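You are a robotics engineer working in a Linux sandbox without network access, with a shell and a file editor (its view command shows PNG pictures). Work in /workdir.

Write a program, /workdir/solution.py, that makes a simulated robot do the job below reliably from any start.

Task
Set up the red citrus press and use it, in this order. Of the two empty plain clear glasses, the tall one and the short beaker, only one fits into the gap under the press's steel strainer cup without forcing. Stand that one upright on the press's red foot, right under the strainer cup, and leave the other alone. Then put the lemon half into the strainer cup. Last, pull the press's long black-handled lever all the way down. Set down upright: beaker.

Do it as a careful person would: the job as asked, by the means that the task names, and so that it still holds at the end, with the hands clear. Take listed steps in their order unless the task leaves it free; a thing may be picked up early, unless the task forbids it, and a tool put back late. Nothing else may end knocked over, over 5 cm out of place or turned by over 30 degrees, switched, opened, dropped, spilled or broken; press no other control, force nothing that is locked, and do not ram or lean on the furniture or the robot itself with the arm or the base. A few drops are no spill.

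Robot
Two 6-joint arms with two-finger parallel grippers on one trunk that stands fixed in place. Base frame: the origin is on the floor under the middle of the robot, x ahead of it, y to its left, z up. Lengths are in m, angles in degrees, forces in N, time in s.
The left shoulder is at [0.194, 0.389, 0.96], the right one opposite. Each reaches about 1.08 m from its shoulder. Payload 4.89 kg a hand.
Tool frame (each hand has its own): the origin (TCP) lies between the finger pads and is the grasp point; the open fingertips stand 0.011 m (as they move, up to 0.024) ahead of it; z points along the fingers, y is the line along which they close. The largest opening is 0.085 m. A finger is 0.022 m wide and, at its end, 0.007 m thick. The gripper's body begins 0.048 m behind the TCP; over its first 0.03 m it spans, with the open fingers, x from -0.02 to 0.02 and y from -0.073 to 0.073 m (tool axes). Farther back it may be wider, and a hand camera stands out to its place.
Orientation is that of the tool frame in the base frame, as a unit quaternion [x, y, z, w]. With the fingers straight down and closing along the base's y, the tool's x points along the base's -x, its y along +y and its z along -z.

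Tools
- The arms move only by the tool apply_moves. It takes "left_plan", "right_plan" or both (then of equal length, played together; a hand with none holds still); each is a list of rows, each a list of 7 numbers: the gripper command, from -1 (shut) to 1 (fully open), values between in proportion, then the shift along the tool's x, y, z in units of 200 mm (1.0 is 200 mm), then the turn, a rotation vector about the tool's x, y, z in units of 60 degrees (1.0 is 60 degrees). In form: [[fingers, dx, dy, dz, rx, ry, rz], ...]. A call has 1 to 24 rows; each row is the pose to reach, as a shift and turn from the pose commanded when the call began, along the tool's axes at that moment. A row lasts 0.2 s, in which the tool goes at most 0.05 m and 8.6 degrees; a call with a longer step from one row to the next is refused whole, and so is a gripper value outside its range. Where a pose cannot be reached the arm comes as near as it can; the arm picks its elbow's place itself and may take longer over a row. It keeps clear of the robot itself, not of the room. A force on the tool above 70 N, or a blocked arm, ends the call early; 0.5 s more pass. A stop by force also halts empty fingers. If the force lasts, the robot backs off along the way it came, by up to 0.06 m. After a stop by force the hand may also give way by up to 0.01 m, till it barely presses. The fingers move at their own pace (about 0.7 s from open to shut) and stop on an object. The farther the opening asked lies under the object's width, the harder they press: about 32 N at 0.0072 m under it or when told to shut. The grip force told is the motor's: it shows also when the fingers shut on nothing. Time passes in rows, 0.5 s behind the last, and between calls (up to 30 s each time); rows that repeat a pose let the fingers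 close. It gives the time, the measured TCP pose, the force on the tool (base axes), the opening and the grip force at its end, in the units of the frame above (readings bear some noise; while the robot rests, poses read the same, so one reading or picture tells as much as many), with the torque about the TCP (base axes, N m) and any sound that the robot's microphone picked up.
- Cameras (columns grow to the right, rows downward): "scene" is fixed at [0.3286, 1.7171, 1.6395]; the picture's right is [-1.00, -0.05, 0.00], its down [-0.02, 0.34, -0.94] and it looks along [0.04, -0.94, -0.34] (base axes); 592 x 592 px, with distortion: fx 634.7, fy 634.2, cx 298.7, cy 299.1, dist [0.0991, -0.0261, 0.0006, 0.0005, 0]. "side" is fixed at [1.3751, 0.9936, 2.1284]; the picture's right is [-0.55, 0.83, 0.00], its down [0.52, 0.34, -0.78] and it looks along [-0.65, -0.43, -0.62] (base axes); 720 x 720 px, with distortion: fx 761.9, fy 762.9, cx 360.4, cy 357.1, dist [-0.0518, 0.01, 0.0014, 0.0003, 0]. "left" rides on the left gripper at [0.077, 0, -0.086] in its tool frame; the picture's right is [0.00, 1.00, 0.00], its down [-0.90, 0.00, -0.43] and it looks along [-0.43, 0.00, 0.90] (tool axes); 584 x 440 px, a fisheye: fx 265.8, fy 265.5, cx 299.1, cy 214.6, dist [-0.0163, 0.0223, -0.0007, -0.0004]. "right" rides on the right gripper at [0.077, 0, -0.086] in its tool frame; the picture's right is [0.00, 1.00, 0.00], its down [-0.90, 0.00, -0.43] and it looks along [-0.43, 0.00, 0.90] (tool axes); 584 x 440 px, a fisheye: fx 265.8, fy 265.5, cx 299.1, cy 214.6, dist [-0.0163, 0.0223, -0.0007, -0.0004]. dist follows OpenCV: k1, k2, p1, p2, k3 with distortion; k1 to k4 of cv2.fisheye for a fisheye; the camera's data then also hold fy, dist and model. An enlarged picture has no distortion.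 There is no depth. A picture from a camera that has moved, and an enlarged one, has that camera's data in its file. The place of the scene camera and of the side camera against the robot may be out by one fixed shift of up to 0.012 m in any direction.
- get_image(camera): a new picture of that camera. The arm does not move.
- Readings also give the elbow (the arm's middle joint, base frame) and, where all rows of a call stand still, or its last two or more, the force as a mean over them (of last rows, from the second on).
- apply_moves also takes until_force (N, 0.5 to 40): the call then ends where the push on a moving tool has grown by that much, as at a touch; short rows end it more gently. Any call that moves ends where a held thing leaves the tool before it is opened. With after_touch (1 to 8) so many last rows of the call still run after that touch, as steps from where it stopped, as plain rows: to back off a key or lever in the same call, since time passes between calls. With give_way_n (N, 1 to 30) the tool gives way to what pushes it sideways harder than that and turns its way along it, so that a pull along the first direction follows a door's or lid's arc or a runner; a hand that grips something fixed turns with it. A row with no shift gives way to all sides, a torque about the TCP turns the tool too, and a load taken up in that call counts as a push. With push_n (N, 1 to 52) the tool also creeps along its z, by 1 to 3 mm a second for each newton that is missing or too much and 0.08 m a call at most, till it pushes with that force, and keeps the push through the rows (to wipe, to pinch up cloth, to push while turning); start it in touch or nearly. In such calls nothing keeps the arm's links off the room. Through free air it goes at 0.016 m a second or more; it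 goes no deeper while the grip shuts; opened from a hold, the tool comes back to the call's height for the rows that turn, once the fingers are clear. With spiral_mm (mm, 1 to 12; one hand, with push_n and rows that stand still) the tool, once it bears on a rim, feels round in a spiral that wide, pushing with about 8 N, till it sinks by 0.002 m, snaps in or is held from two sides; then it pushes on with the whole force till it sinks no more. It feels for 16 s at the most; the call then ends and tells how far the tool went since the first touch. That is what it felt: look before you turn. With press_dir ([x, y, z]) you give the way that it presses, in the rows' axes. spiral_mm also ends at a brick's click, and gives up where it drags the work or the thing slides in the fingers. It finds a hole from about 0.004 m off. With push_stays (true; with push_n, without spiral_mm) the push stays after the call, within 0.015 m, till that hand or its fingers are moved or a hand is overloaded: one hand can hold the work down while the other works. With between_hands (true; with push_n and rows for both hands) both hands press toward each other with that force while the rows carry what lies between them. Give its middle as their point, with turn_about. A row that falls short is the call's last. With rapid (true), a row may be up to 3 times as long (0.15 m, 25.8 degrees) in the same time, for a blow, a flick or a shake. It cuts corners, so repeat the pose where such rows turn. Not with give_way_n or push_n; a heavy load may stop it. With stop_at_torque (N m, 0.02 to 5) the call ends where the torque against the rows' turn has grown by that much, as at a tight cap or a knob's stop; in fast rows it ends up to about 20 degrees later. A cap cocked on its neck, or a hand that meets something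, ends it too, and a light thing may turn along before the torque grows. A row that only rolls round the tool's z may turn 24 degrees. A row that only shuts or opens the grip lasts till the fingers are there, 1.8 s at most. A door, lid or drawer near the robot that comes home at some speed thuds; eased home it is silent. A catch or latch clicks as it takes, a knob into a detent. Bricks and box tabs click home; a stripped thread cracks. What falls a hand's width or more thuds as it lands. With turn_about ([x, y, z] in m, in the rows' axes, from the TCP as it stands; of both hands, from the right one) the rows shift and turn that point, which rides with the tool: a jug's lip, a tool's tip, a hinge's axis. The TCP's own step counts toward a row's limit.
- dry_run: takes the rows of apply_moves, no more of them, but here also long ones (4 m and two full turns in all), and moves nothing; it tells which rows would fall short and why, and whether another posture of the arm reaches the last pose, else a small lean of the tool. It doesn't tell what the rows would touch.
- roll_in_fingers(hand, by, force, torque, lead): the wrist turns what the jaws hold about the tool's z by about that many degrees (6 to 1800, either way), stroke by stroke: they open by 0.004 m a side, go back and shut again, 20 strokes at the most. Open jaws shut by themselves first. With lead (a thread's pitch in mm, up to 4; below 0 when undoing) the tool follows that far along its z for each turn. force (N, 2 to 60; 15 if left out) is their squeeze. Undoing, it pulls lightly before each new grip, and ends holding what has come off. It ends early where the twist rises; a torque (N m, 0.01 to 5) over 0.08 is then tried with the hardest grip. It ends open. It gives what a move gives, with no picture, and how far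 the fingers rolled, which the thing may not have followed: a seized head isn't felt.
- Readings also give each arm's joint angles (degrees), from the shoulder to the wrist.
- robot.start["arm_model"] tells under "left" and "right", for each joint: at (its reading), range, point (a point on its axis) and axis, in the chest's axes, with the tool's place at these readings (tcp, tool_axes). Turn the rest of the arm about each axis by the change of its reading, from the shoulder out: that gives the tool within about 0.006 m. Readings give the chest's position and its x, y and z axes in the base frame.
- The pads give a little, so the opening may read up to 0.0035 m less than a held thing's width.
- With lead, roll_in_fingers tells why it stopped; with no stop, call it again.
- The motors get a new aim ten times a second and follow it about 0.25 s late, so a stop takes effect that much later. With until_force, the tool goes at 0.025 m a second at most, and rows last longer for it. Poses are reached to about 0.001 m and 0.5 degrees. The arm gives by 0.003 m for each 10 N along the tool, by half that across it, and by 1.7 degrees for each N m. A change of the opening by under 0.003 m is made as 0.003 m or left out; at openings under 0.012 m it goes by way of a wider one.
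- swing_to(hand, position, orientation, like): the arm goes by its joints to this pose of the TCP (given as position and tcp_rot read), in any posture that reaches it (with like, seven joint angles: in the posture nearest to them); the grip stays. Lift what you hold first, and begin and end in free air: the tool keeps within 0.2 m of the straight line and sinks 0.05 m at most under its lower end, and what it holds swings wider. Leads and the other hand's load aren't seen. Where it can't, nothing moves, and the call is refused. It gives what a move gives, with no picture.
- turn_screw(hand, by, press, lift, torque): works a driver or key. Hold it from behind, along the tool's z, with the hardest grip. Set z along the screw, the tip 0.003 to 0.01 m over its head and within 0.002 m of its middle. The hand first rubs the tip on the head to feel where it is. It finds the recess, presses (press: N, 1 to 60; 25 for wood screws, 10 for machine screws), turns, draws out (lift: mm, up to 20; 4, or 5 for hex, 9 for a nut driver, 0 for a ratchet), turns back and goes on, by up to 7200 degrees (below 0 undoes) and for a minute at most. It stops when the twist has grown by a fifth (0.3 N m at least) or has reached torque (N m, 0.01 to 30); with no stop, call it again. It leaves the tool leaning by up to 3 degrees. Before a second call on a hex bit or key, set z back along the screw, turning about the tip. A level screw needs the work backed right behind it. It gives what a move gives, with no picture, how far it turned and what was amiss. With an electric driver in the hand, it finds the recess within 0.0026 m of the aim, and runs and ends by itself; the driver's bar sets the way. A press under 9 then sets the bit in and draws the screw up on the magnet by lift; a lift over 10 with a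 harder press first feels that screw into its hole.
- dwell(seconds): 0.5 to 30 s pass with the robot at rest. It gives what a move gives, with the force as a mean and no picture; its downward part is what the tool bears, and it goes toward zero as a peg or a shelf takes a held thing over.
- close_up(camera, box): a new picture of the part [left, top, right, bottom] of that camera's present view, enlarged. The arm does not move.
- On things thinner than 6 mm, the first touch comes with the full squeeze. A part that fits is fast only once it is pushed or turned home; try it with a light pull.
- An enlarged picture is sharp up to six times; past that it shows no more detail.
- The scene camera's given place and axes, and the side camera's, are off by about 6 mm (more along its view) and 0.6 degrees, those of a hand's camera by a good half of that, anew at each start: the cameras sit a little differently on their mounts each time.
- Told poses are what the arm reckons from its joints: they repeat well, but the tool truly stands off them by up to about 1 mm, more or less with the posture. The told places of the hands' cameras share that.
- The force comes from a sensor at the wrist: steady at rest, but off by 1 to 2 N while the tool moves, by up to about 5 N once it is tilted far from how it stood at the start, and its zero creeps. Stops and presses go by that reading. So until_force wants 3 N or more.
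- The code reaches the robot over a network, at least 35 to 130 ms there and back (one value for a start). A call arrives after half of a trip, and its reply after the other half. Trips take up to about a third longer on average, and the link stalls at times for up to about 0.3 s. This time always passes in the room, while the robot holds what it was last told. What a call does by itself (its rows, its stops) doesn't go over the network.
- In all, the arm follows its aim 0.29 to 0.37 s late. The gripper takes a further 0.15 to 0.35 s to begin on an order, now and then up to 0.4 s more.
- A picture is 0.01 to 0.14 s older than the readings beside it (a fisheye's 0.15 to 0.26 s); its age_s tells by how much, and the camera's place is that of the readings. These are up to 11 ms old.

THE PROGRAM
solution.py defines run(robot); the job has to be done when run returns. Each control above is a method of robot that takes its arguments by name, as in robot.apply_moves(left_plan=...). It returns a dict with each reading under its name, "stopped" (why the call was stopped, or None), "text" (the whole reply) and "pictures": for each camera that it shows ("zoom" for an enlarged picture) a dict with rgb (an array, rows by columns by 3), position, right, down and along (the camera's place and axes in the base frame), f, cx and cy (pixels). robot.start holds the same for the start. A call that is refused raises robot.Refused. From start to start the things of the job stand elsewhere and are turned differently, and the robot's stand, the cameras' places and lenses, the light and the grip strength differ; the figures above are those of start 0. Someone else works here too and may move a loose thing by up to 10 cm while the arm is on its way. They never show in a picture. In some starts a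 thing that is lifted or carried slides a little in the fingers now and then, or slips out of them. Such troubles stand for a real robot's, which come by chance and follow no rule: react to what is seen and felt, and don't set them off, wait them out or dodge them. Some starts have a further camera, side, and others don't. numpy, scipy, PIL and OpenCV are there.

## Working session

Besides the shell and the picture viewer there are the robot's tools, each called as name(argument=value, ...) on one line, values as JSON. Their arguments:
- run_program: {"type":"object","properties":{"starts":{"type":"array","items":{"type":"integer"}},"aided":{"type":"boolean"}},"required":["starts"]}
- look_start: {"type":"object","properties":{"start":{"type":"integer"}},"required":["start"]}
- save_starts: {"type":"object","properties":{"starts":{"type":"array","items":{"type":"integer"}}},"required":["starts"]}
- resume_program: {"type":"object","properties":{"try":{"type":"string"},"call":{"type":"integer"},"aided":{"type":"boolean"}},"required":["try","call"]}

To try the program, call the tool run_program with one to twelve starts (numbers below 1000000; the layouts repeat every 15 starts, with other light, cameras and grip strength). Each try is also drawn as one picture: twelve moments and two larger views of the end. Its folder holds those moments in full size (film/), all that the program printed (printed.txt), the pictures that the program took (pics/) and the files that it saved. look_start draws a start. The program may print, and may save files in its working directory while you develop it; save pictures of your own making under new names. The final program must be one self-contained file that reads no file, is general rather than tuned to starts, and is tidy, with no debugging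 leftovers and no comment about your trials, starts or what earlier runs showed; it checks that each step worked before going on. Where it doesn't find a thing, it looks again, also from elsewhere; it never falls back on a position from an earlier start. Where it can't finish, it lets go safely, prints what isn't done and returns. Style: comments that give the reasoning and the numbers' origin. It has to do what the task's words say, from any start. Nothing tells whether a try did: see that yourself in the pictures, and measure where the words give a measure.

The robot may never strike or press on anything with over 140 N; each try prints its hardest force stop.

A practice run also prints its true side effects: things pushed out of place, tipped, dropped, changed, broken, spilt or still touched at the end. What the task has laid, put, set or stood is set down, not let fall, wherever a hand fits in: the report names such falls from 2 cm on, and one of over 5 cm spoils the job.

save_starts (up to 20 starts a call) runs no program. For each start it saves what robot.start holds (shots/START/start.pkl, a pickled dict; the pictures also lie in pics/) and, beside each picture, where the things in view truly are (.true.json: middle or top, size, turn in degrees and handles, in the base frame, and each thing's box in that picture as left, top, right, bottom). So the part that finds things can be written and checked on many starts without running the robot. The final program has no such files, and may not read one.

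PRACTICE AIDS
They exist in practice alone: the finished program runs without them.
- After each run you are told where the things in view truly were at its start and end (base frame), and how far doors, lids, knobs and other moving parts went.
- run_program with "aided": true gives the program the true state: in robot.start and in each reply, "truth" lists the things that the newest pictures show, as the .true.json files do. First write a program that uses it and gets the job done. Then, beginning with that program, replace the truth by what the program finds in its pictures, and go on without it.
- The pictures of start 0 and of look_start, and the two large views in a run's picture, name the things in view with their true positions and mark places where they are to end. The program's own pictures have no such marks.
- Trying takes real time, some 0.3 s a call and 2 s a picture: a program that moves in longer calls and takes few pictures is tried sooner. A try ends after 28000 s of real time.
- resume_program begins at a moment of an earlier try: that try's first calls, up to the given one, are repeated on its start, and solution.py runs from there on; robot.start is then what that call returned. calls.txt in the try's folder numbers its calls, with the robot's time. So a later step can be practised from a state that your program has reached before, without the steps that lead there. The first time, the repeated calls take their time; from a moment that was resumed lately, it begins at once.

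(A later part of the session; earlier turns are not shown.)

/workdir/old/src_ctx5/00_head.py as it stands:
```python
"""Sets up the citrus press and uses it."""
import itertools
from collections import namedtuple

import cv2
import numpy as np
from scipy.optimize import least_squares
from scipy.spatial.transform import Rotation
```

```bash
cd /workdir && cat src/60_job.py
```

```text
# ---------------------------------------------------------------------------------------------------
# The job
# ---------------------------------------------------------------------------------------------------

# A chance match fits well under half of an outline; a rim is fainter than the lemon, and partly lost in glare.
LEAST_SCORE = {BEAKER: 0.42, TALL_GLASS: 0.42, LEMON: 0.55}
# Heading in the press's frame, elevation and distance for looking over the counter: steep, so little is hidden.
SURVEYS = ((0, 65, 0.55), (-40, 70, 0.5), (-80, 60, 0.5), (25, 60, 0.5))
# How far off the strainer's axis a thing counts as in place. The juice falls into the middle half of the
# beaker's mouth, and whatever lies on the grid is in the cup.
IN_PLACE = {BEAKER: RADIUS[BEAKER] / 2, LEMON: CUP_RADIUS}
# A beaker further off than this is worth one try at centring it.
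CENTRED = {BEAKER: 0.008, LEMON: CUP_RADIUS}


def must(stopped):
    if stopped:
        raise GiveUp(f"the arm was stopped: {stopped}")


class Job:
    def __init__(self, robot):
        self.robot = robot
        self.arms = [Arm(robot, hand) for hand in ("left", "right")]
        self.arm = self.arms[0]  # the one that looks and carries; chosen once the press is found
        self.mount = np.zeros(6)  # of that arm's camera
        self.press = self.board = None
        self.places = {}  # the middle of each thing's underside, for as long as it can be trusted
        self.strength = 0.0
        self.surveys = itertools.cycle(SURVEYS)

    # What is in the way

    def other(self, arm):
        return self.arms[arm is self.arms[0]]

    def things(self, without=None):
        """The fixtures and the loose things; these are padded by the error of a look from afar."""
        shapes = [self.press.holds(union(list(FIXTURES.values())))]
        shapes += [post(*place[:2], RADIUS[name] + 0.006, place[2], place[2] + HEIGHT[name] + 0.003)
                   for name, place in self.places.items() if name != without]
        if self.board:
            shapes.append(self.board.holds(box((*-BOARD_SIZE / 2 - 0.006, 0), (*BOARD_SIZE / 2 + 0.006, BOARD_Z))))
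        return union(shapes)

    def room(self, arm, without=None):
        other = self.other(arm)
        return union([self.things(without), self.press.holds(raised_lever), other.as_obstacle(other.pose)])

    def airspace(self, arm):
        return union([self.room(arm), self.press.holds(CLUTTER)])

    def on_surface(self, places):
        """The places, set on the counter, the foot or the board; a thing may overhang an edge a little."""
        low = places * FLAT + (COUNTER_Z + 0.005) * UP
        z = np.where(FIXTURES["foot"](self.press.from_base(low)) < 0.005, FOOT_Z, COUNTER_Z)
        if self.board:
            z = np.where(BOARD(self.board.from_base(low)) < 0.012, BOARD_Z, z)
        return places * FLAT + z[..., None] * UP

    # Looking

    def view(self, camera, picture):
        return View(camera, picture, self.mount if camera == self.arm.hand else np.zeros(6))

    def picture(self, camera):
        self.robot.dwell(seconds=0.5)  # a picture is up to 0.26 s old, and has to be of the arm at rest
        return self.view(camera, self.robot.get_image(camera=camera)["pictures"][camera])

    def zoom(self, view, points):
        """An enlargement round these points, which is sharper and exposed for them alone; None if out of view."""
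        pixels = view.project(points)
        pixels = np.clip(pixels[pixels[:, 0] > -1e3], 0, np.array(view.rgb.shape[1::-1]) - 1)
        if len(pixels) == 0 or np.ptp(pixels, axis=0).min() < 16:
            return None
        reply = self.robot.close_up(camera=view.name, box=[int(v) for v in (*pixels.min(0), *pixels.max(0))])
        return self.view(view.name, reply["pictures"]["zoom"])

    def zoom_on(self, view, places, height):
        """An enlargement that shows the whole of a thing of this height at any of the places."""
        edge = places[[0, 0, -1, -1], [0, -1, 0, -1]]
        edge = edge + 0.045 * unit(edge - edge.mean(0))
        return self.zoom(view, np.concatenate([edge, edge + height * UP]))

    def look(self, target, heading, elevation, distance, margin=0.02):
        """A picture of a target (press frame) from the free viewpoint nearest to the one asked for, or None."""
        changes = sorted(itertools.product((0, 15, -15, 30, -30, 50, -50), (0, 10, -10, -20), (1, 1.2, 0.85, 1.45)),
                         key=lambda c: abs(c[0]) / 20 + abs(c[1]) / 10 + abs(c[2] - 1) * 6)
        target, heading = self.press.to_base(target), heading + np.degrees(self.press.yaw)
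        poses = [viewpoint(target, heading + a, elevation + b, distance * c) for a, b, c in changes]
        room = self.airspace(self.arm)
        free = self.arm.slack(*map(np.array, zip(*poses)), room, joined=False)
        for k in np.flatnonzero(free > margin)[:5]:
            if self.arm.travel(poses[k], room):
                return self.picture(self.arm.hand)
        return None

    def find_press(self):
        """Find the press roughly with all cameras at once, and give the work to the arm nearest its open side."""
        views = [self.view(camera, picture) for camera, picture in self.robot.start["pictures"].items()]
        for swivel in (45, -90, 45, None):
            press, _ = match_press(views)
            zooms = [self.zoom(view, corners(press.origin + COUNTER_Z * UP, 0.17, 0.25)) for view in views]
            press, score = match_press([zoom for zoom in zooms if zoom] or views)
            if score > 0.5:
                self.press, open_side = press, press.to_base([0, 0.25, COUNTER_Z])
                self.arm = min(self.arms, key=lambda arm: np.linalg.norm(arm.kin.point[0] - open_side))
                return
            if swivel:
                # Nothing is known of the room yet, so the hands only rise and turn on the spot to look again.
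                for arm in self.arms:
                    arm.follow([(arm.pos + 0.05 * UP, turn(UP, np.radians(swivel)) @ arm.rot)], until_force=10)
                views = [self.picture(view.name) for view in views]
        raise GiveUp("the press is nowhere to be seen")

    def measure_press(self):
        """Fit the press and the camera's mount to grid and screws, until three or more views agree to 0.002 m."""
        middle = (0, 0, (FOOT_Z + GRID_Z) / 2)
        outline = [*corners([*(FOOT_LOW + FOOT_HIGH) / 2, FOOT_Z], 0.115, 0), *corners([0, 0, GRID_Z], 0.06, 0)]
        zooms = []
        # The first look keeps well away, as the press's place is still rough.
        for sight in (((0.1, 0.2, 0.95), 0, 65, 0.55, 0.05), (middle, 0, 50, 0.28), (middle, -90, 50, 0.3),
                      (middle, -45, 60, 0.35), (middle, -120, 40, 0.35), (middle, 20, 65, 0.4)):
            view = self.look(*sight)
            if view and not zooms:
                self.press, _ = match_press([view], self.press)
            zoom = view and self.zoom(view, self.press.to_base(outline))
            if not zoom:
                continue
            zooms.append(zoom)
            agreed = []
            for _ in range(2):  # the second round searches for the marks from the better fit
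                marks = [mark for zoom in zooms for mark in press_marks(zoom, self.press)]
                if len(marks) >= 3:
                    self.press, self.mount[:], misses = fit_press(marks, self.press)
                    agreed = [point[2] for (_, point, _), miss in zip(marks, misses) if miss < 0.002]
            if len(zooms) >= 3 and len(agreed) >= 9 and agreed.count(GRID_Z) >= 2:
                return
        raise GiveUp("the press could not be measured")

    def scores(self, view, name, places):
        if not view:
            return np.zeros(places.shape[:2])
        scores = lemon_scores(view, places) if name == LEMON else rim_scores(view, name, places)
        return scores * possible(view, self.press, name, places)

    def spot(self, view, name, near, reach):
        """A thing's place to 0.001 m, within reach of where it is expected; None if it isn't there."""
        right = view.camera()[1][:, 0]  # a search area that lies square in the picture is enlarged most
        places = near + grid([0, 0, 0], reach, 0.001) @ turn(UP, np.arctan2(right[1], right[0])).T
        in_cup = near[2] > SPOUT_Z
        places = places if in_cup else self.on_surface(places)
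        zoom = self.zoom_on(view, places, HEIGHT[name])
        scores = self.scores(zoom, name, places)
        if in_cup:
            # The steel mirrors the lemon and dulls its outline. But the lemon also hides the grid's inner rings.
            found = scores.max() > 0.25 and match_grid(zoom, self.press, RADIUS[LEMON] - 0.006, 0.003)[1] < 0.23
        else:
            found = scores.max() > LEAST_SCORE[name]
        return places[peak(scores)] if found else None

    def seek_lemon(self, view, tiles):
        """Enlarge the likeliest spots in turn. The board gets its own enlargements, else its glare hides the lemon."""
        if self.board:
            halves = [self.board.to_base(grid([x, 0, BOARD_Z], 0.07, 0.002)) for x in (-0.055, 0.055)]
            tiles = tiles + [(places, self.zoom_on(view, places, HEIGHT[LEMON])) for places in halves]
        hints = []
        for places, zoom in tiles:
            scores = self.scores(zoom, LEMON, places)
            if scores.max() > 0.2:
                hints.append((scores.max(), places[peak(scores)]))
        for _, hint in sorted(hints, key=lambda hint: -hint[0])[:4]:
            place = self.spot(view, LEMON, hint, 0.025)
            if place is not None:
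                self.places[LEMON] = place
                return

    def survey(self):
        """Find anew all that isn't in the press yet, from one viewpoint after the other until nothing is missing."""
        self.places = {name: place for name, place in self.places.items() if self.in_place(name)}
        rims = {name: [] for name in (BEAKER, TALL_GLASS) if name not in self.places}
        # The counter's whole width, as far as the bar's tools, in six tiles that are enlarged one by one.
        area = self.press.to_base(grid([0.17, 0.15, COUNTER_Z], (0.27, 0.38), 0.002))
        tiles = [np.ix_(rows, columns) for rows in np.array_split(range(area.shape[0]), 2)
                 for columns in np.array_split(range(area.shape[1]), 3)]
        guess = None
        for sight in itertools.islice(self.surveys, len(SURVEYS)):
            view = self.look((0.1, 0.22, 0.95), *sight)
            if not view:
                continue
            board, score = match_board(view, grid(self.press.to_base([0.15, 0.25, 0]), 0.45, 0.004), 0.004)
            if score > 0.5:
                self.board = board
            places = self.on_surface(area)
            zooms = [self.zoom_on(view, area[tile], HEIGHT[TALL_GLASS]) for tile in tiles]
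            for name, maps in rims.items():
                scores = np.zeros(area.shape[:2])
                for tile, zoom in zip(tiles, zooms):
                    scores[tile] = self.scores(zoom, name, places[tile])
                maps.append(cv2.GaussianBlur(cv2.dilate(scores, np.ones((3, 3))), (0, 0), 0.7))
                if len(maps) > 1:
                    # One view can't tell a high rim from a low one farther off. Two views that agree on a
                    # place have measured the rim's height, and so told the beaker from the tall glass.
                    agreed = np.sort(maps, axis=0)[-2]
                    if agreed.max() > LEAST_SCORE[name]:
                        self.places[name] = places[peak(agreed)]
                    elif name == TALL_GLASS:
                        guess = places[peak(agreed)]
            if LEMON not in self.places:
                self.seek_lemon(view, [(places[tile], zoom) for tile, zoom in zip(tiles, zooms)])
            if self.board and len(self.places) == len(RADIUS):
                return
        if guess is not None:  # it is only to be avoided, so a faint sighting is better than none
            self.places.setdefault(TALL_GLASS, guess)

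    def target(self, name):
        return self.press.to_base([0, 0, FOOT_Z if name == BEAKER else GRID_Z])

    def in_place(self, name, tolerance=IN_PLACE):
        return name in self.places and np.linalg.norm(self.places[name] - self.target(name)) < tolerance.get(name, 0)

    def check(self, name):
        """Look whether a thing is in its place in the press, from up to three sides."""
        target = self.target(name)
        self.places.pop(name, None)
        # The beaker's rim is seen from low down, in under the strainer.
        elevation, reach = (32, 0.04) if name == BEAKER else (55, 0.02)
        for heading in (-70, -100, -30):
            view = self.look(self.press.from_base(target) + 0.7 * HEIGHT[name] * UP, heading, elevation, 0.24)
            place = view and self.spot(view, name, target, reach)
            if place is not None:
                self.places[name] = place
                break
        return self.in_place(name)

    def find(self, name):
        """Look over the counter and into the press, which hides its inside from afar; if need be, twice."""
        for _ in range(2):
            if name not in self.places:
                self.survey()
            if name not in self.places:
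                self.check(name)
        if name not in self.places:
            raise GiveUp(f"the {name} is nowhere to be seen")

    # Moving the beaker and the lemon

    def plan(self, name, banned):
        """A plan and the place it leads to: the thing's place in the press if possible, else (None, None)."""
        room, source, target = self.room(self.arm, without=name), self.places[name], self.target(name)

        def attempt(start, end, dips):
            plans = (plan_move(self.arm, room, self.press, name, start, end, dip, banned) for dip in dips)
            return next(filter(None, plans), None)

        plan = attempt(source, target, LEMON_DIPS if name == LEMON else [BEAKER_DIP])
        if plan:
            return plan, target
        if name == BEAKER and not self.in_place(name):
            # With no room for the low grip where it stands, it first goes to a free spot before the foot.
            for x, y in ((0.02, 0.15), (0.08, 0.16), (-0.05, 0.15), (0.14, 0.2), (0.02, 0.22)):
                spot = self.press.to_base([x, y, COUNTER_Z])
                plan = attempt(spot, target, [BEAKER_DIP]) and attempt(source, spot, [BEAKER_DIP, *STEEP_BEAKER_DIPS])
                if plan:
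                    return plan, spot
        return None, None

    def holding(self):
        """The motor also pulls on fingers that have shut on nothing, so they must stand apart too."""
        return self.arm.gripping and self.arm.opening > 0.035

    def take(self, name):
        """Shut the fingers on a thing, and tell whether they have it."""
        arm = self.arm
        if name == BEAKER:
            # 0.01 m under its width gives the full squeeze, which shows how strong this gripper is.
            arm.grip(2 * RADIUS[BEAKER] - 0.01)
            self.strength = arm.squeeze
            return arm.opening > 2 * RADIUS[BEAKER] - 0.006
        # The lemon is 0.052 m wide between the pads and bears about 30 N unharmed. A gripper that is
        # stronger is asked for just 0.006 m under that width.
        arm.grip(0 if self.strength < 32 else 0.046)
        return self.holding()

    def withdraw(self, way):
        """Leave a thing by the way that leads to it, slowly while the fingers are still beside it."""
        stopped = self.arm.follow(way.poses[-2:-1], speed=0.07)
        must(stopped if stopped != SHORT else None)
        must(self.arm.follow(way.poses[-3::-1], speed=0.12))

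    def set_down(self, name, way):
        """Lower by touch, since the thing may have slid in the fingers; let go, and leave."""
        arm = self.arm
        arm.follow([moved(arm.aim, (way.poses[-1][0][2] - 0.008 - arm.aim[0][2]) * UP)], speed=0.012, until_force=3)
        arm.grip(LET_GO[name])
        self.withdraw(way)

    def escape(self, name):
        """Leave a thing that has slipped out and may stand between the fingers: open, back off, then rise."""
        arm, room = self.arm, self.room(self.arm, without=name)
        arm.grip(OPEN_FOR[name] if arm.pos[2] < SPOUT_Z else LET_GO[name])
        backs = [moved(arm.aim, 0.004 * UP - back * unit(arm.rot[:, 2] * FLAT)) for back in (0.015, 0.06, 0.12)]
        paths = [[back, moved(back, max(ABOVE_Z - back[0][2], 0.04) * UP)] for back in backs]
        must(arm.follow(max(paths, key=lambda path: min(arm.clearance(path, room), AMPLE)), speed=0.06))

    def carry(self, name, plan):
        """Carry the held thing and set it down. Returns False if the way proved blocked and it was put back."""
        arm, passed = self.arm, []
        for pose in plan.carry:
            if arm.follow([pose], speed=0.04 if not passed else 0.07 if name == BEAKER else 0.12):
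                break
            passed.append(pose)
            if name == LEMON and arm.squeeze < 15:  # it has slid to a narrower part of its dome
                arm.grip(min(arm.asked, arm.opening - 0.0055))
        else:
            self.set_down(name, plan.put)
            return True
        # The move was cut short. Once all has settled, the fingers tell whether the thing is still there.
        arm.read(self.robot.dwell(seconds=1))
        stopped = self.holding() and arm.follow(passed[::-1] or [arm.aim], speed=0.06)
        if not self.holding():
            self.escape(name)
            return True
        must(stopped)
        self.set_down(name, plan.pick)
        return False

    def move(self, name, plan, target):
        """Try a plan once. Returns False if the plan itself was at fault and should not be tried again."""
        arm, source = self.arm, self.places[name]
        top, looking, near, grasp = plan.pick.poses
        if not (arm.travel(top, self.airspace(arm), OPEN_FOR[name])
                and arm.reaches([looking, near, grasp, *plan.carry, *plan.put.poses[::-1]])):
            return False
        del self.places[name]
        stopped = arm.follow([looking], speed=0.1)
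        seen = None if stopped else self.spot(self.picture(arm.hand), name, source, 0.03)
        if seen is None or np.linalg.norm(seen - source) > 0.005:
            # It isn't where it was, and the plan has no room to spare for that: plan anew.
            if seen is not None:
                self.places[name] = seen
            must(arm.follow([top]))
            return not stopped
        near, grasp, lifted = (moved(pose, seen - source) for pose in (near, grasp, plan.carry[0]))
        if arm.follow([near, grasp], speed=0.06, until_force=8) or not self.take(name):
            arm.grip(OPEN_FOR[name])
            self.withdraw(plan.pick)
            return False
        workable = self.carry(name, plan._replace(carry=[lifted, *plan.carry[1:]]))
        if np.allclose(target, self.target(name)):
            self.check(name)
        return workable

    def bring(self, name):
        """Find a thing and move it, afresh after each mishap, until it is seen in its place."""
        banned, tolerance, trouble = set(), CENTRED, "it was lost or moved again and again"
        for _ in range(10):
            self.find(name)
            if self.in_place(name, tolerance):
                return
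            if self.in_place(name):
                tolerance = IN_PLACE
            plan, target = self.plan(name, banned)
            if plan and not self.move(name, plan, target):
                banned |= {("pick", plan.pick.heading), ("put", plan.put.heading)}
            elif not plan and not self.in_place(name):
                trouble = "there is no clear way to move it"
                del self.places[name]  # a fresh look may show more room
                banned.clear()
        if not self.in_place(name):
            raise GiveUp(f"the {name} is not in its place: {trouble}")

    # The lever

    def plan_lever(self):
        """The arms and holds that can follow the whole arc: the roomiest and squarest first."""
        options, things = [], self.things()
        swings, leans = (0, 15, -15, 30, -30, 180, 160, 200), (0, -20, 20, 35, 50, 60)
        for hold, arm in itertools.product(map(Hold._make, itertools.product(swings, leans, (1, -1))), self.arms):
            path = lever_path(self.press, hold)
            free = arm.clearance(path, things)
            if free > 2 * LEAST and arm.clearance(path[:2], self.press.holds(raised_lever)) > LEAST:
                # Room beyond 0.025 m is of no use. Swinging by 30 degrees costs 0.006 m, leaning by 60 half of that.
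                merit = min(free, 0.025) - 0.012 * abs(np.sin(np.radians(hold.swing))) - 0.003 * abs(hold.lean) / 60
                options.append((merit, arm, hold))
        return [option[1:] for option in sorted(options, key=lambda option: -option[0])]

    def make_way(self, arm, path):
        """If the other arm is near the path, park it at the nearest free spot round its own shoulder."""
        other = self.other(arm)
        room, wanted = self.airspace(other), min(0.04, arm.clearance(path, self.things()))
        if arm.clearance(path, other.as_obstacle(other.pose)) >= wanted:
            return True
        spots = [(other.kin.point[0] * FLAT + out * level(heading) + z * UP, tool_rot(heading, 90))
                 for heading in range(-120, 121, 20) for out, z in ((0.33, 1.25), (0.33, 1.4), (0.22, 1.47))]
        return any(other.clearance([pose], room) > 0.025 and arm.clearance(path, other.as_obstacle(pose)) >= wanted
                   and other.travel(pose, room)
                   for pose in sorted(spots, key=lambda pose: np.linalg.norm(pose[0] - other.pos)))

    def lever_angle(self, arm):
        _, y, z = self.press.from_base(arm.pos) - PIVOT
        return np.degrees(np.arctan2(z, y))

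    def work_lever(self, arm, hold):
        """Grip the handle, pull it to its stop and lead it back. Returns whether it went all the way."""
        arm.grip(0)
        if abs(arm.opening - 2 * HANDLE_RADIUS) > 0.006:
            return False
        # The dome meets the lemon about 2 degrees above the stop, so the end of the arc is taken slowly.
        stopped = (arm.follow(lever_arc(self.press, hold, LEVER_UP, 12), speed=0.08)
                   or arm.follow(lever_arc(self.press, hold, 12, 4), speed=0.02))
        # The lemon yields at about 30 N on the handle. Each half degree of aim adds up to 6 N through the
        # arm's give; at the stop the push still grows but the hand goes no further.
        idle, push, lowest = arm.force[2], 0.0, self.lever_angle(arm)
        for angle in (1, *np.arange(0, -6.1, -0.5)):
            stopped = stopped or arm.follow([lever_pose(self.press, hold, angle)], speed=0.015)
            gained = max(lowest - self.lever_angle(arm), 0)
            push, lowest = max(push, arm.force[2] - idle), lowest - gained
            if stopped or push > 42 or (push > 30 and gained < 0.03):
                break
        # The hand's height gives the angle to about 0.5 degrees, provided that it still has the handle.
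        done = push > 25 and lowest < 1.5 and arm.opening > 2 * HANDLE_RADIUS - 0.006
        if done:
            self.robot.dwell(seconds=3)  # for the juice to run
        # First the load comes off; the last degrees are eased home.
        free = max(self.lever_angle(arm), 6)
        near = max(free, LEVER_UP - 8)
        for first, last, speed in ((free, free, 0.02), (free, near, 0.08), (near, LEVER_UP - 0.5, 0.02)):
            if arm.follow(lever_arc(self.press, hold, first, last), speed=speed):
                break
        return done

    def pull_lever(self):
        for arm, hold in self.plan_lever()[:6]:
            path = lever_path(self.press, hold)
            if not (self.make_way(arm, path) and arm.travel(path[0], self.airspace(arm)) and arm.reaches(path[1::2])):
                continue
            done = not arm.follow(path[1:2], speed=0.06, until_force=8) and self.work_lever(arm, hold)
            arm.grip(MAX_OPENING)
            must(arm.follow([moved(arm.aim, -0.1 * arm.rot[:, 2])], speed=0.1))
            if done:
                return
        raise GiveUp("the lever could not be pulled all the way down")

    def let_go(self):
        """Set down by touch whatever a hand still holds, and draw that hand back."""
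        for arm in self.arms:
            if arm.gripping:
                arm.follow([moved(arm.aim, (COUNTER_Z - arm.pos[2]) * UP)], speed=0.02, until_force=3)
                arm.grip(arm.opening + 0.012)
                arm.follow([moved(arm.aim, -0.08 * arm.rot[:, 2])], speed=0.05, until_force=8)


def run(robot):
    job = Job(robot)
    to_do = ["stand the beaker under the strainer", "put the lemon half into the strainer", "pull the lever down"]
    try:
        job.find_press()
        job.measure_press()
        job.bring(BEAKER)
        to_do.pop(0)
        job.places.pop(LEMON, None)  # it was last seen a while ago
        job.bring(LEMON)
        to_do.pop(0)
        if not job.check(BEAKER):  # no juice is pressed unless the beaker is still there to catch it
            to_do.insert(0, "stand the beaker under the strainer again")
            job.bring(BEAKER)
            to_do.pop(0)
        job.pull_lever()
    except (GiveUp, robot.Refused) as reason:
        print(f"Not done: {'; '.join(to_do)} ({reason}).")
        job.let_go()
    else:
        print("Done: the beaker and the lemon half are in place, and the lever went all the way down.")
```

```bash
cd /workdir && cat src/00_head.py src/10_kin.py src/20_world.py src/30_arm.py
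```

```text
"""Set up the citrus press and use it: beaker under the strainer, lemon half into it, lever down.

1. The press is found by its red paint and then measured with a hand camera from several sides.
2. The glasses are found by their rims, the lemon half by its yellow outline. Each thing is seen once
   more from close by before the fingers go round it, as someone may have moved it, and again after
   it has been set down.
3. The space round the press is tight, so each move is first tried on a model of the arm and the bar.
4. The lever is led along its arc until the hand feels the end stop. It has a return spring and no
   catch, so it is led back up rather than left to fly up.

Lengths are in m and forces in N. Angles are in degrees, except that joint angles and yaws are in
radians. A pose is a pair: the TCP's position, and the tool's axes as the columns of a matrix.
"""
import itertools
from collections import namedtuple

import cv2
import numpy as np
from scipy.optimize import least_squares
from scipy.spatial.transform import Rotation

UP = np.array([0.0, 0.0, 1.0])
FLAT = np.array([1.0, 1.0, 0.0])


class GiveUp(Exception):
    """The job can't be carried on safely."""


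# ---------------------------------------------------------------------------------------------------
# Geometry
# ---------------------------------------------------------------------------------------------------

def unit(v):
    v = np.asarray(v, float)
    return v / np.linalg.norm(v, axis=-1, keepdims=True)


def dot(a, b):
    return np.sum(a * b, axis=-1)


def apply(rot, v):
    return np.einsum("...ij,...j->...i", rot, v)


def turn(axis, radians):
    """The rotation matrix (or a stack of them) about a unit axis."""
    return Rotation.from_rotvec(np.asarray(axis) * np.asarray(radians)[..., None]).as_matrix()


def angle_about(axis, a, b):
    """The angle, in radians, that turns a into b about the axis."""
    return np.arctan2(dot(axis, np.cross(a, b)), dot(a, b) - dot(a, axis) * dot(b, axis))


def angle_between(rot_a, rot_b):
    return np.degrees(Rotation.from_matrix(rot_a.T @ rot_b).magnitude())


def level(heading):
    """The level unit vector with this heading."""
    return np.array([np.cos(np.radians(heading)), np.sin(np.radians(heading)), 0.0])


def tool_rot(heading, dip):
    """Tool axes with the fingers pointing down by dip, closing level, and the camera on the lower side."""
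    y = level(heading + 90)
    z = np.cos(np.radians(dip)) * level(heading) - np.sin(np.radians(dip)) * UP
    return np.stack([np.cross(y, z), y, z], 1)


def moved(pose, shift):
    return pose[0] + shift, pose[1]


def subdivide(poses, step, degrees):
    """Positions and tool axes along straight lines between the poses, the first one included."""
    pos, rot = [poses[0][0]], [poses[0][1]]
    for (p0, r0), (p1, r1) in zip(poses, poses[1:]):
        count = int(np.ceil(max(np.linalg.norm(p1 - p0) / step, angle_between(r0, r1) / degrees, 1)))
        part = np.arange(1, count + 1)[:, None] / count
        pos.extend(p0 + part * (p1 - p0))
        rot.extend(r0 @ Rotation.from_rotvec(part * Rotation.from_matrix(r0.T @ r1).as_rotvec()).as_matrix())
    return np.array(pos), np.array(rot)


def grid(middle, half, step):
    """A level array of points round a middle; rows run along x, columns along y."""
    x, y = (np.arange(-round(h / step), round(h / step) + 1) * step for h in np.broadcast_to(half, 2))
    return np.asarray(middle, float) + np.stack(np.broadcast_arrays(x[:, None], y[None], 0.0), -1)


def corners(middle, half, height):
    return middle + np.array(list(itertools.product((-half, half), (-half, half), (0, height))))


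class Frame:
    """The axes of a thing that stands level, with their origin on the floor."""

    def __init__(self, x, y, yaw):
        self.yaw, self.origin, self.rot = yaw, np.array([x, y, 0.0]), turn(UP, yaw)

    def to_base(self, p):
        return self.origin + np.asarray(p) @ self.rot.T

    def from_base(self, p):
        return (np.asarray(p) - self.origin) @ self.rot

    def holds(self, shape):
        """A shape that is given in this frame, as one in the base frame."""
        return lambda p: shape(self.from_base(p))


# A shape is a function that tells how far points lie outside it (below zero: inside).

def box(low, high):
    middle, half = (np.array(low) + high) / 2, (np.array(high) - low) / 2

    def distance(p):
        d = np.abs(p - middle) - half
        return np.linalg.norm(np.maximum(d, 0), axis=-1) + np.minimum(d.max(-1), 0)
    return distance


def post(x, y, radius, low, high):
    def distance(p):
        a = np.hypot(p[..., 0] - x, p[..., 1] - y) - radius
        b = np.abs(p[..., 2] - (low + high) / 2) - (high - low) / 2
        return np.hypot(np.maximum(a, 0), np.maximum(b, 0)) + np.minimum(np.maximum(a, b), 0)
    return distance


def rod(a, b, radius):
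    a, b = np.array(a, float), np.array(b, float)

    def distance(p):
        along = np.clip(dot(p - a, b - a) / dot(b - a, b - a), 0, 1)
        return np.linalg.norm(p - a - along[..., None] * (b - a), axis=-1) - radius
    return distance


def union(shapes):
    return lambda p: np.minimum.reduce([shape(p) for shape in shapes])


# ---------------------------------------------------------------------------------------------------
# Sizes of the press, the things and the bar, measured in calibrated pictures to about 1 mm
# ---------------------------------------------------------------------------------------------------
# The press's frame has its origin under the strainer's middle, x along the lever's pivot and y
# from the column toward the strainer. Where that frame lies is always found by camera.

COUNTER_Z, FOOT_Z, SPOUT_Z, GRID_Z, CUP_RIM_Z = 0.900, 0.912, 1.022, 1.075, 1.085
CUP_RADIUS = 0.047
FOOT_LOW, FOOT_HIGH = np.array([-0.070, -0.125]), np.array([0.070, 0.070])
SCREWS = np.array([[x, y, FOOT_Z + 0.001] for x in (-0.056, 0.056) for y in (0.056, -0.112)])
PIVOT = np.array([0.0, -0.090, 1.135])
LEVER_UP = 100.0  # above level; all the way down it lies level
LEVER_LENGTH, HANDLE_RADIUS = 0.32, 0.013  # the black handle is its last 0.1 m

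# The gap between foot and spout is 0.11 m: it takes the beaker, but not the tall glass.
BEAKER, TALL_GLASS, LEMON = "beaker", "tall glass", "lemon half"
RADIUS = {BEAKER: 0.033, TALL_GLASS: 0.033, LEMON: 0.029}
HEIGHT = {BEAKER: 0.085, TALL_GLASS: 0.150, LEMON: 0.036}
LEMON_DOME = 0.033  # its height without the nipple
BOARD_SIZE, BOARD_Z = np.array([0.28, 0.18]), 0.922  # the cutting board
BOARD = box((*-BOARD_SIZE / 2, 0), (*BOARD_SIZE / 2, BOARD_Z))


def strainer(p):
    """The cup, cut to a funnel below (0.68 and 0.73: sine and cosine of its 43 degree slope), and the spout."""
    cup = post(0, 0, CUP_RADIUS, 1.037, CUP_RIM_Z)(p)
    funnel = (np.hypot(p[..., 0], p[..., 1]) - 0.006) * 0.68 - (p[..., 2] - 1.037) * 0.73
    return np.minimum(np.maximum(cup, funnel), post(0, 0, 0.006, SPOUT_Z, 1.04)(p))


def lever_axes(angle):
    """The way along the lever, and the way its handle goes when it is pulled."""
    c, s = np.cos(np.radians(angle)), np.sin(np.radians(angle))
    return np.array([0, c, s]), np.array([0, s, -c])


def raised_lever(p):
    """The bar, and the half ball on it that comes down over the lemon."""
    along, ahead = lever_axes(LEVER_UP)
    from_mouth = p - (PIVOT + 0.09 * along + 0.045 * ahead)
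    dome = np.maximum(np.linalg.norm(from_mouth, axis=-1) - 0.043, dot(from_mouth, ahead))
    return np.minimum(rod(PIVOT, PIVOT + LEVER_LENGTH * along, HANDLE_RADIUS)(p), dome)


# What the arms keep out of, in the press's frame: the press itself, and the bar's own bottles and
# tools, which line the counter beyond it.
FIXTURES = {
    "counter": box((-0.115, -0.225, 0.0), (2.0, 0.545, COUNTER_Z)),
    "foot": box((*FOOT_LOW, 0.89), (*FOOT_HIGH, FOOT_Z)),
    "column": box((-0.02, -0.105, COUNTER_Z), (0.02, -0.074, 1.152)),
    "bracket": box((-0.011, -0.075, 1.055), (0.011, -0.04, 1.08)),
    "strainer": strainer,
    "syrup": post(0.165, -0.03, 0.046, COUNTER_Z, 1.065),
    "pump": rod((0.165, -0.03, 1.098), (0.165, 0.06, 1.096), 0.018),
    "bottles": box((0.25, -0.225, COUNTER_Z), (2.0, 0.035, 1.17)),
    "mat": box((0.35, -0.06, COUNTER_Z), (2.0, 0.24, 0.92)),
    "shakers": box((0.5, -0.06, COUNTER_Z), (2.0, 0.24, 1.1)),
}
# A loose thing may stand anywhere on the counter, so free travel stays above the tallest of them.
CLUTTER = box((-0.115, -0.225, 0.0), (2.0, 0.545, COUNTER_Z + HEIGHT[TALL_GLASS] + 0.01))


# ---------------------------------------------------------------------------------------------------
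# The arms
# ---------------------------------------------------------------------------------------------------

MAX_OPENING = 0.085
CAMERA, CAMERA_TILT = np.array([0.077, 0.0, -0.086]), 25.5  # the hand camera, as the robot's data give it
TRUNK = union([box((-0.1, -0.56, 0.7), (0.19, 0.56, 0.8)), post(0, 0, 0.09, 0.8, 1.6)])  # shoulder beam and mast
SHORT = "it fell short of its aim"


def hand_spheres(opening):
    """The gripper as rows of x, y, z and radius in the tool frame, from its description and from pictures."""
    half = opening / 2
    tip = 0.024 - 0.013 * (opening / MAX_OPENING) ** 2  # the fingers swing forward as they shut
    fingers = [(x, side * (half + 0.006), tip - back, 0.006)
               for side in (1, -1) for x in (-0.005, 0.005) for back in (0.006, 0.02, 0.034)]
    links = [(x, side * y, z, 0.01) for side in (1, -1) for x in (-0.009, 0.009)
             for y, z in ((half + 0.022, tip - 0.048), (half / 2 + 0.041, tip - 0.075), (0.06, -0.088))]
    palm = [(0, y, -0.064, 0.018) for y in (-0.02, 0, 0.02)]
    body = [(0, 0, z, 0.039) for z in (-0.12, -0.15, -0.18, -0.21, -0.24, -0.265)]
    plug = [(-0.055, y, z, 0.001) for y in (-0.016, 0, 0.016) for z in (-0.085, -0.096, -0.108, -0.12)]
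    camera = [(x, y, z, 0.001) for y in (-0.013, 0.013)
              for x, z in ((0.088, -0.081), (0.066, -0.091), (0.099, -0.103), (0.076, -0.114))]
    return np.array(fingers + links + palm + body + plug + camera)


class Kinematics:
    """An arm with an upright first axis, three parallel axes and a two-axis wrist, from robot.start."""
    JOINTS = [0, 1, 3, 4, 5, 6]  # the third of the seven readings is always zero

    def __init__(self, start, hand):
        model = start["arm_model"][hand]
        chest, axes = np.array(start["chest position"]), np.array(start["chest axes"])
        self.q0 = np.radians(model["at"])[self.JOINTS]
        self.low, self.high = np.radians(model["range"])[self.JOINTS].T
        self.point = chest + np.array(model["point"])[self.JOINTS] @ axes
        self.axis = unit(np.array(model["axis"])[self.JOINTS] @ axes)
        self.tcp = chest + np.array(model["tcp"]) @ axes
        self.rot = Rotation.from_matrix((np.array(model["tool_axes"]) @ axes).T).as_matrix()
        self.hand_length = dot(self.tcp - self.point[4], self.rot[:, 2])
        self.wrist = self.tcp - self.hand_length * self.rot[:, 2]
        # The arm keeps the posture it is in: the one whose solution gives back its present angles.
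        self.posture = min(itertools.product((1, -1), repeat=2), key=lambda posture: np.nan_to_num(
            np.abs(self.inverse(self.tcp[None], self.rot[None], posture) - self.q0).max(), nan=np.inf))

    def forward(self, q):
        """Joint points (n, 6, 3), joint axes (n, 6, 3), TCP (n, 3) and tool axes (n, 3, 3)."""
        rot, shift = np.tile(np.eye(3), (len(q), 1, 1)), np.zeros((len(q), 3))
        points, axes = [], []
        for j in range(6):
            points.append(apply(rot, self.point[j]) + shift)
            axes.append(apply(rot, self.axis[j]))
            rot = rot @ turn(self.axis[j], q[:, j] - self.q0[j])
            shift = points[-1] - apply(rot, self.point[j])
        return np.stack(points, 1), np.stack(axes, 1), apply(rot, self.tcp) + shift, rot @ self.rot

    def inverse(self, pos, rot, posture=None):
        """Joint angles (n, 6) in closed form, worked out as changes t0 to t5 from q0; NaN out of reach."""
        shoulder_side, wrist_side = posture or self.posture
        p, w, normal = self.point, self.axis, self.axis[1]

        # The first joint turns the arm's plane until the wrist lies at its fixed offset from it.
        wrist = pos - self.hand_length * rot[:, :, 2] - p[0]
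        with np.errstate(invalid="ignore"):
            offset = dot(self.wrist - p[0], normal) / np.hypot(wrist[:, 0], wrist[:, 1])
            t0 = angle_about(w[0], normal, wrist) + shoulder_side * np.arccos(offset)
        back = turn(w[0], -np.nan_to_num(t0))
        wrist, rot = apply(back, wrist) + p[0], back @ rot

        # The fifth axis lies in that plane and square to the fingers, which settles the wrist.
        link = wrist_side * unit(np.cross(normal, rot[:, :, 2]) + 1e-9)
        pitch = angle_about(normal, w[4], link)
        pitched = turn(normal, pitch) @ self.rot
        t4 = angle_about(link, pitched[:, :, 2], rot[:, :, 2])
        bent = turn(link, t4) @ pitched
        t5 = angle_about(rot[:, :, 2], bent[:, :, 0], rot[:, :, 0]) * np.sign(dot(w[5], self.rot[:, 2]))

        # Upper arm and forearm span the rest, by the law of cosines.
        reach = wrist - dot(self.wrist - p[4], w[4]) * link - p[1]
        upper, fore, reach = (v - dot(v, normal)[..., None] * normal for v in (p[2] - p[1], p[3] - p[2], reach))
        a, b = np.linalg.norm(upper), np.linalg.norm(fore)
        cosine = (dot(reach, reach) - a * a - b * b) / (2 * a * b)
        bend = angle_about(normal, upper, fore)
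        t2 = np.sign(bend) * np.arccos(np.clip(cosine, -1, 1)) - bend
        t1 = angle_about(normal, upper + apply(turn(normal, t2), fore), reach)

        q = self.q0 + np.stack([t0, t1, t2 * np.sign(dot(w[2], normal)),
                                (pitch - t1 - t2) * np.sign(dot(w[3], normal)), t4, t5], 1)
        middle = (self.low + self.high) / 2
        q = middle + (q - middle + np.pi) % (2 * np.pi) - np.pi
        q[np.isnan(t0) | (np.abs(cosine) > 1)] = np.nan
        return q


class Arm:
    """One arm: its last readings, its moves, and how much room a move would leave."""

    def __init__(self, robot, hand):
        self.robot, self.hand = robot, hand
        self.kin = Kinematics(robot.start, hand)
        self.read(robot.start)
        # Rows count from the commanded pose, which under load is not the measured one.
        self.aim, self.asked = self.pose, MAX_OPENING

    def read(self, reply):
        self.pos = np.array(reply[self.hand + "_position"], float)
        self.rot = Rotation.from_quat(reply[self.hand + "_tcp_rot"]).as_matrix()
        self.pose = (self.pos, self.rot)
        self.force = np.array(reply[self.hand + "_force"], float)
        self.opening, self.squeeze = reply[self.hand + "_opening"], reply[self.hand + "_grip_force"]
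        self.gripping = self.squeeze > 4  # idle, the motor reads under 1 N

    def plan_for(self, pos, rot):
        """Poses in the base frame as the plan argument of apply_moves or dry_run."""
        p0, r0 = self.aim
        rows = np.column_stack([np.full(len(pos), 2 * self.asked / MAX_OPENING - 1), (pos - p0) @ r0 / 0.2,
                                Rotation.from_matrix(r0.T @ rot).as_rotvec(degrees=True) / 60])
        return {self.hand + "_plan": rows.round(5).tolist()}

    def follow(self, poses, opening=None, speed=0.2, **options):
        """Go through the poses on straight lines. Returns why the arm stopped early, or None."""
        if opening is not None:
            self.asked = float(np.clip(opening, 0, MAX_OPENING))
        # A row lasts 0.2 s and may turn 8.6 degrees; a call has 24 rows at most.
        pos, rot = subdivide([self.aim, *poses], 0.2 * speed, min(7.5, 80 * speed))
        for first in range(1, len(pos), 24):
            p, r = pos[first:first + 24], rot[first:first + 24]
            reply = self.robot.apply_moves(**self.plan_for(p, r), **options)
            self.read(reply)
            # An empty hand that is well off its aim has fallen short too; a loaded one is merely bent aside.
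            astray = np.linalg.norm(self.pos - p[-1]) > 0.008 or angle_between(self.rot, r[-1]) > 3.5
            short = any("out of reach" in key for key in reply) or (astray and not self.gripping)
            stopped = reply["stopped"] or (SHORT if short else None)
            self.aim = self.pose if stopped else (p[-1], r[-1])
            if stopped:
                return stopped
        return None

    def grip(self, opening):
        self.follow([self.aim], opening)

    def reaches(self, poses):
        """Whether the robot itself agrees that it can go through these poses."""
        reply = self.robot.dry_run(**self.plan_for(*map(np.array, zip(*poses))))
        return self.hand + " hand would fall short" not in reply

    def joints(self, pose):
        return self.kin.inverse(pose[0][None], pose[1][None])[0]

    def spheres(self, q):
        """Centres (n, 25, 3) and radii along the links: the first 6 make the upper arm, the last 8 the wrist."""
        points, axes, _, _ = self.kin.forward(q)
        _, shoulder, elbow, fourth, fifth, _ = points.swapaxes(0, 1)
        upper_end = elbow + dot(shoulder - elbow, axes[:, 1])[:, None] * axes[:, 1]
        wrist = fifth + dot(self.kin.wrist - self.kin.point[4], self.kin.axis[4]) * axes[:, 4]
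        links = [(shoulder, upper_end, 0.06, 6), (upper_end, elbow, 0.062, 2), (elbow, fourth, 0.047, 9),
                 (fourth + 0.15 * (fourth - fifth), fifth, 0.044, 4), (fifth + 0.2 * (fifth - wrist), wrist, 0.044, 4)]
        centres = [a[:, None] + np.linspace(0, 1, count)[:, None] * (b - a)[:, None] for a, b, _, count in links]
        return np.concatenate(centres, 1), np.concatenate([[radius] * count for _, _, radius, count in links])

    def as_obstacle(self, pose):
        """This arm at a pose, as a shape for the other arm to avoid; three balls enclose the hand."""
        centres, radii = self.spheres(self.joints(pose)[None])
        hand = pose[0] - np.outer([0.04, 0.1, 0.18], pose[1][:, 2])
        centres, radii = np.concatenate([centres[0], hand]), np.concatenate([radii, [0.085, 0.1, 0.05]])
        return lambda p: (np.linalg.norm(p[..., None, :] - centres, axis=-1) - radii).min(-1)

    def slack(self, pos, rot, room, opening=MAX_OPENING, held=None, joined=True):
        """For each pose, the gap that is left to the room, to the robot itself and to the joints' limits."""
        q = self.kin.inverse(pos, rot)
        impossible = np.isnan(q).any(1)
        if joined:  # along a path no joint may jump
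            impossible[1:] |= np.abs(np.diff(q, axis=0)).max(1) > 0.5
        q[impossible] = self.kin.q0
        hand = hand_spheres(opening) if held is None else np.concatenate([hand_spheres(opening), held])
        hand_centres = pos[:, None] + hand[:, :3] @ rot.transpose(0, 2, 1)
        centres, radii = self.spheres(q)
        # The links are modelled more roughly than the hand, so they get 0.012 m extra.
        to_room = np.minimum((room(hand_centres) - hand[:, 3]).min(1), (room(centres) - radii).min(1) - 0.012)

        # Hand and wrist stay 0.02 m off the robot, or its own guard would bend the path.
        base = self.kin.point[0]
        own = union([rod(centres[:, :1], centres[:, 5:6], 0.06), rod(base + 0.02 * UP, base - 0.16 * UP, 0.07), TRUNK])
        outer = np.concatenate([hand_centres, centres[:, -8:]], 1)
        to_robot = (own(outer) - np.concatenate([hand[:, 3], radii[-8:]])).min(1) - 0.02

        # Besides the joints' ends, a straight elbow and a straight wrist (both singular) are limits, and so
        # is a wrist folded past 145 degrees, where the hand meets the forearm. 4 degrees are kept in hand;
        # each further one counts as 0.003 m.
        elbow, fold = np.degrees(q[:, 2]), np.degrees(np.abs(q[:, 4]))
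        to_ends = np.degrees(np.minimum(q - self.kin.low, self.kin.high - q).min(1))
        to_limits = (np.minimum.reduce([to_ends, elbow - 11.5, fold - 17, 145 - fold]) - 4) * 0.003
        return np.where(impossible, -1.0, np.minimum.reduce([to_room, to_robot, to_limits]))

    def clearance(self, poses, room, opening=MAX_OPENING, held=None):
        """The least slack on straight lines through the poses."""
        return self.slack(*subdivide(poses, 0.02, 6), room, opening, held).min()

    def route(self, goal, room, wanted):
        """Closely spaced poses to the goal, straight in joint angles or by way of one detour; else None."""
        q0, q1 = self.joints(self.aim), self.joints(goal)
        if np.isnan([q0, q1]).any():
            return None
        ends = np.array([self.aim[0], goal[0]])
        end_slack = self.slack(ends, np.array([self.aim[1], goal[1]]), room, joined=False)

        def leg(a, b):
            count = int(np.degrees(np.abs(b - a).max()) / 2.5) + 2
            _, _, pos, rot = self.kin.forward(a + np.linspace(0, 1, count)[:, None] * (b - a))
            # An end may have less slack than is wanted; the demand then grows with the distance from it.
            eased = (end_slack - 0.002 + 0.15 * np.linalg.norm(pos[:, None] - ends, axis=-1)).min(1)
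            return list(zip(pos, rot))[1:] if (self.slack(pos, rot, room) >= np.minimum(eased, wanted)).all() else None

        direct = leg(q0, q1)
        if direct:
            return direct
        # Detours are scattered ever wider round the straight line; the shortest one that is free is taken.
        rng = np.random.default_rng(0)
        spread = np.repeat([0.15, 0.3, 0.5, 0.8], 150)[:, None]
        vias = q0 + rng.uniform(0.1, 0.9, spread.shape) * (q1 - q0) + spread * rng.normal(size=(len(spread), 6))
        vias = vias[np.argsort(np.linalg.norm(vias - q0, axis=1) + np.linalg.norm(vias - q1, axis=1))]
        _, _, pos, rot = self.kin.forward(vias)
        same_posture = np.abs(self.kin.inverse(pos, rot) - vias).max(1) < 0.02
        for via in vias[same_posture & (self.slack(pos, rot, room, joined=False) > wanted)]:
            first = leg(q0, via)
            second = first and leg(via, q1)
            if second:
                return first + second
        return None

    def travel(self, goal, room, opening=MAX_OPENING):
        """Go to a pose through free air. Returns whether the arm got there."""
        path = self.route(goal, room, 0.025) or self.route(goal, room, 0.012)
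        if not path:
            return False
        # The finely checked path is thinned out to steps that just fit into one row each.
        rows = [self.aim]
        for pose, following in zip(path, path[1:]):
            if np.linalg.norm(following[0] - rows[-1][0]) > 0.04 or angle_between(rows[-1][1], following[1]) > 7.4:
                rows.append(pose)
        stopped = self.follow(rows[1:] + [goal], opening, speed=0.22)
        if stopped not in (None, SHORT):
            raise GiveUp(f"the {self.hand} arm was stopped on its way: {stopped}")
        return not stopped
```

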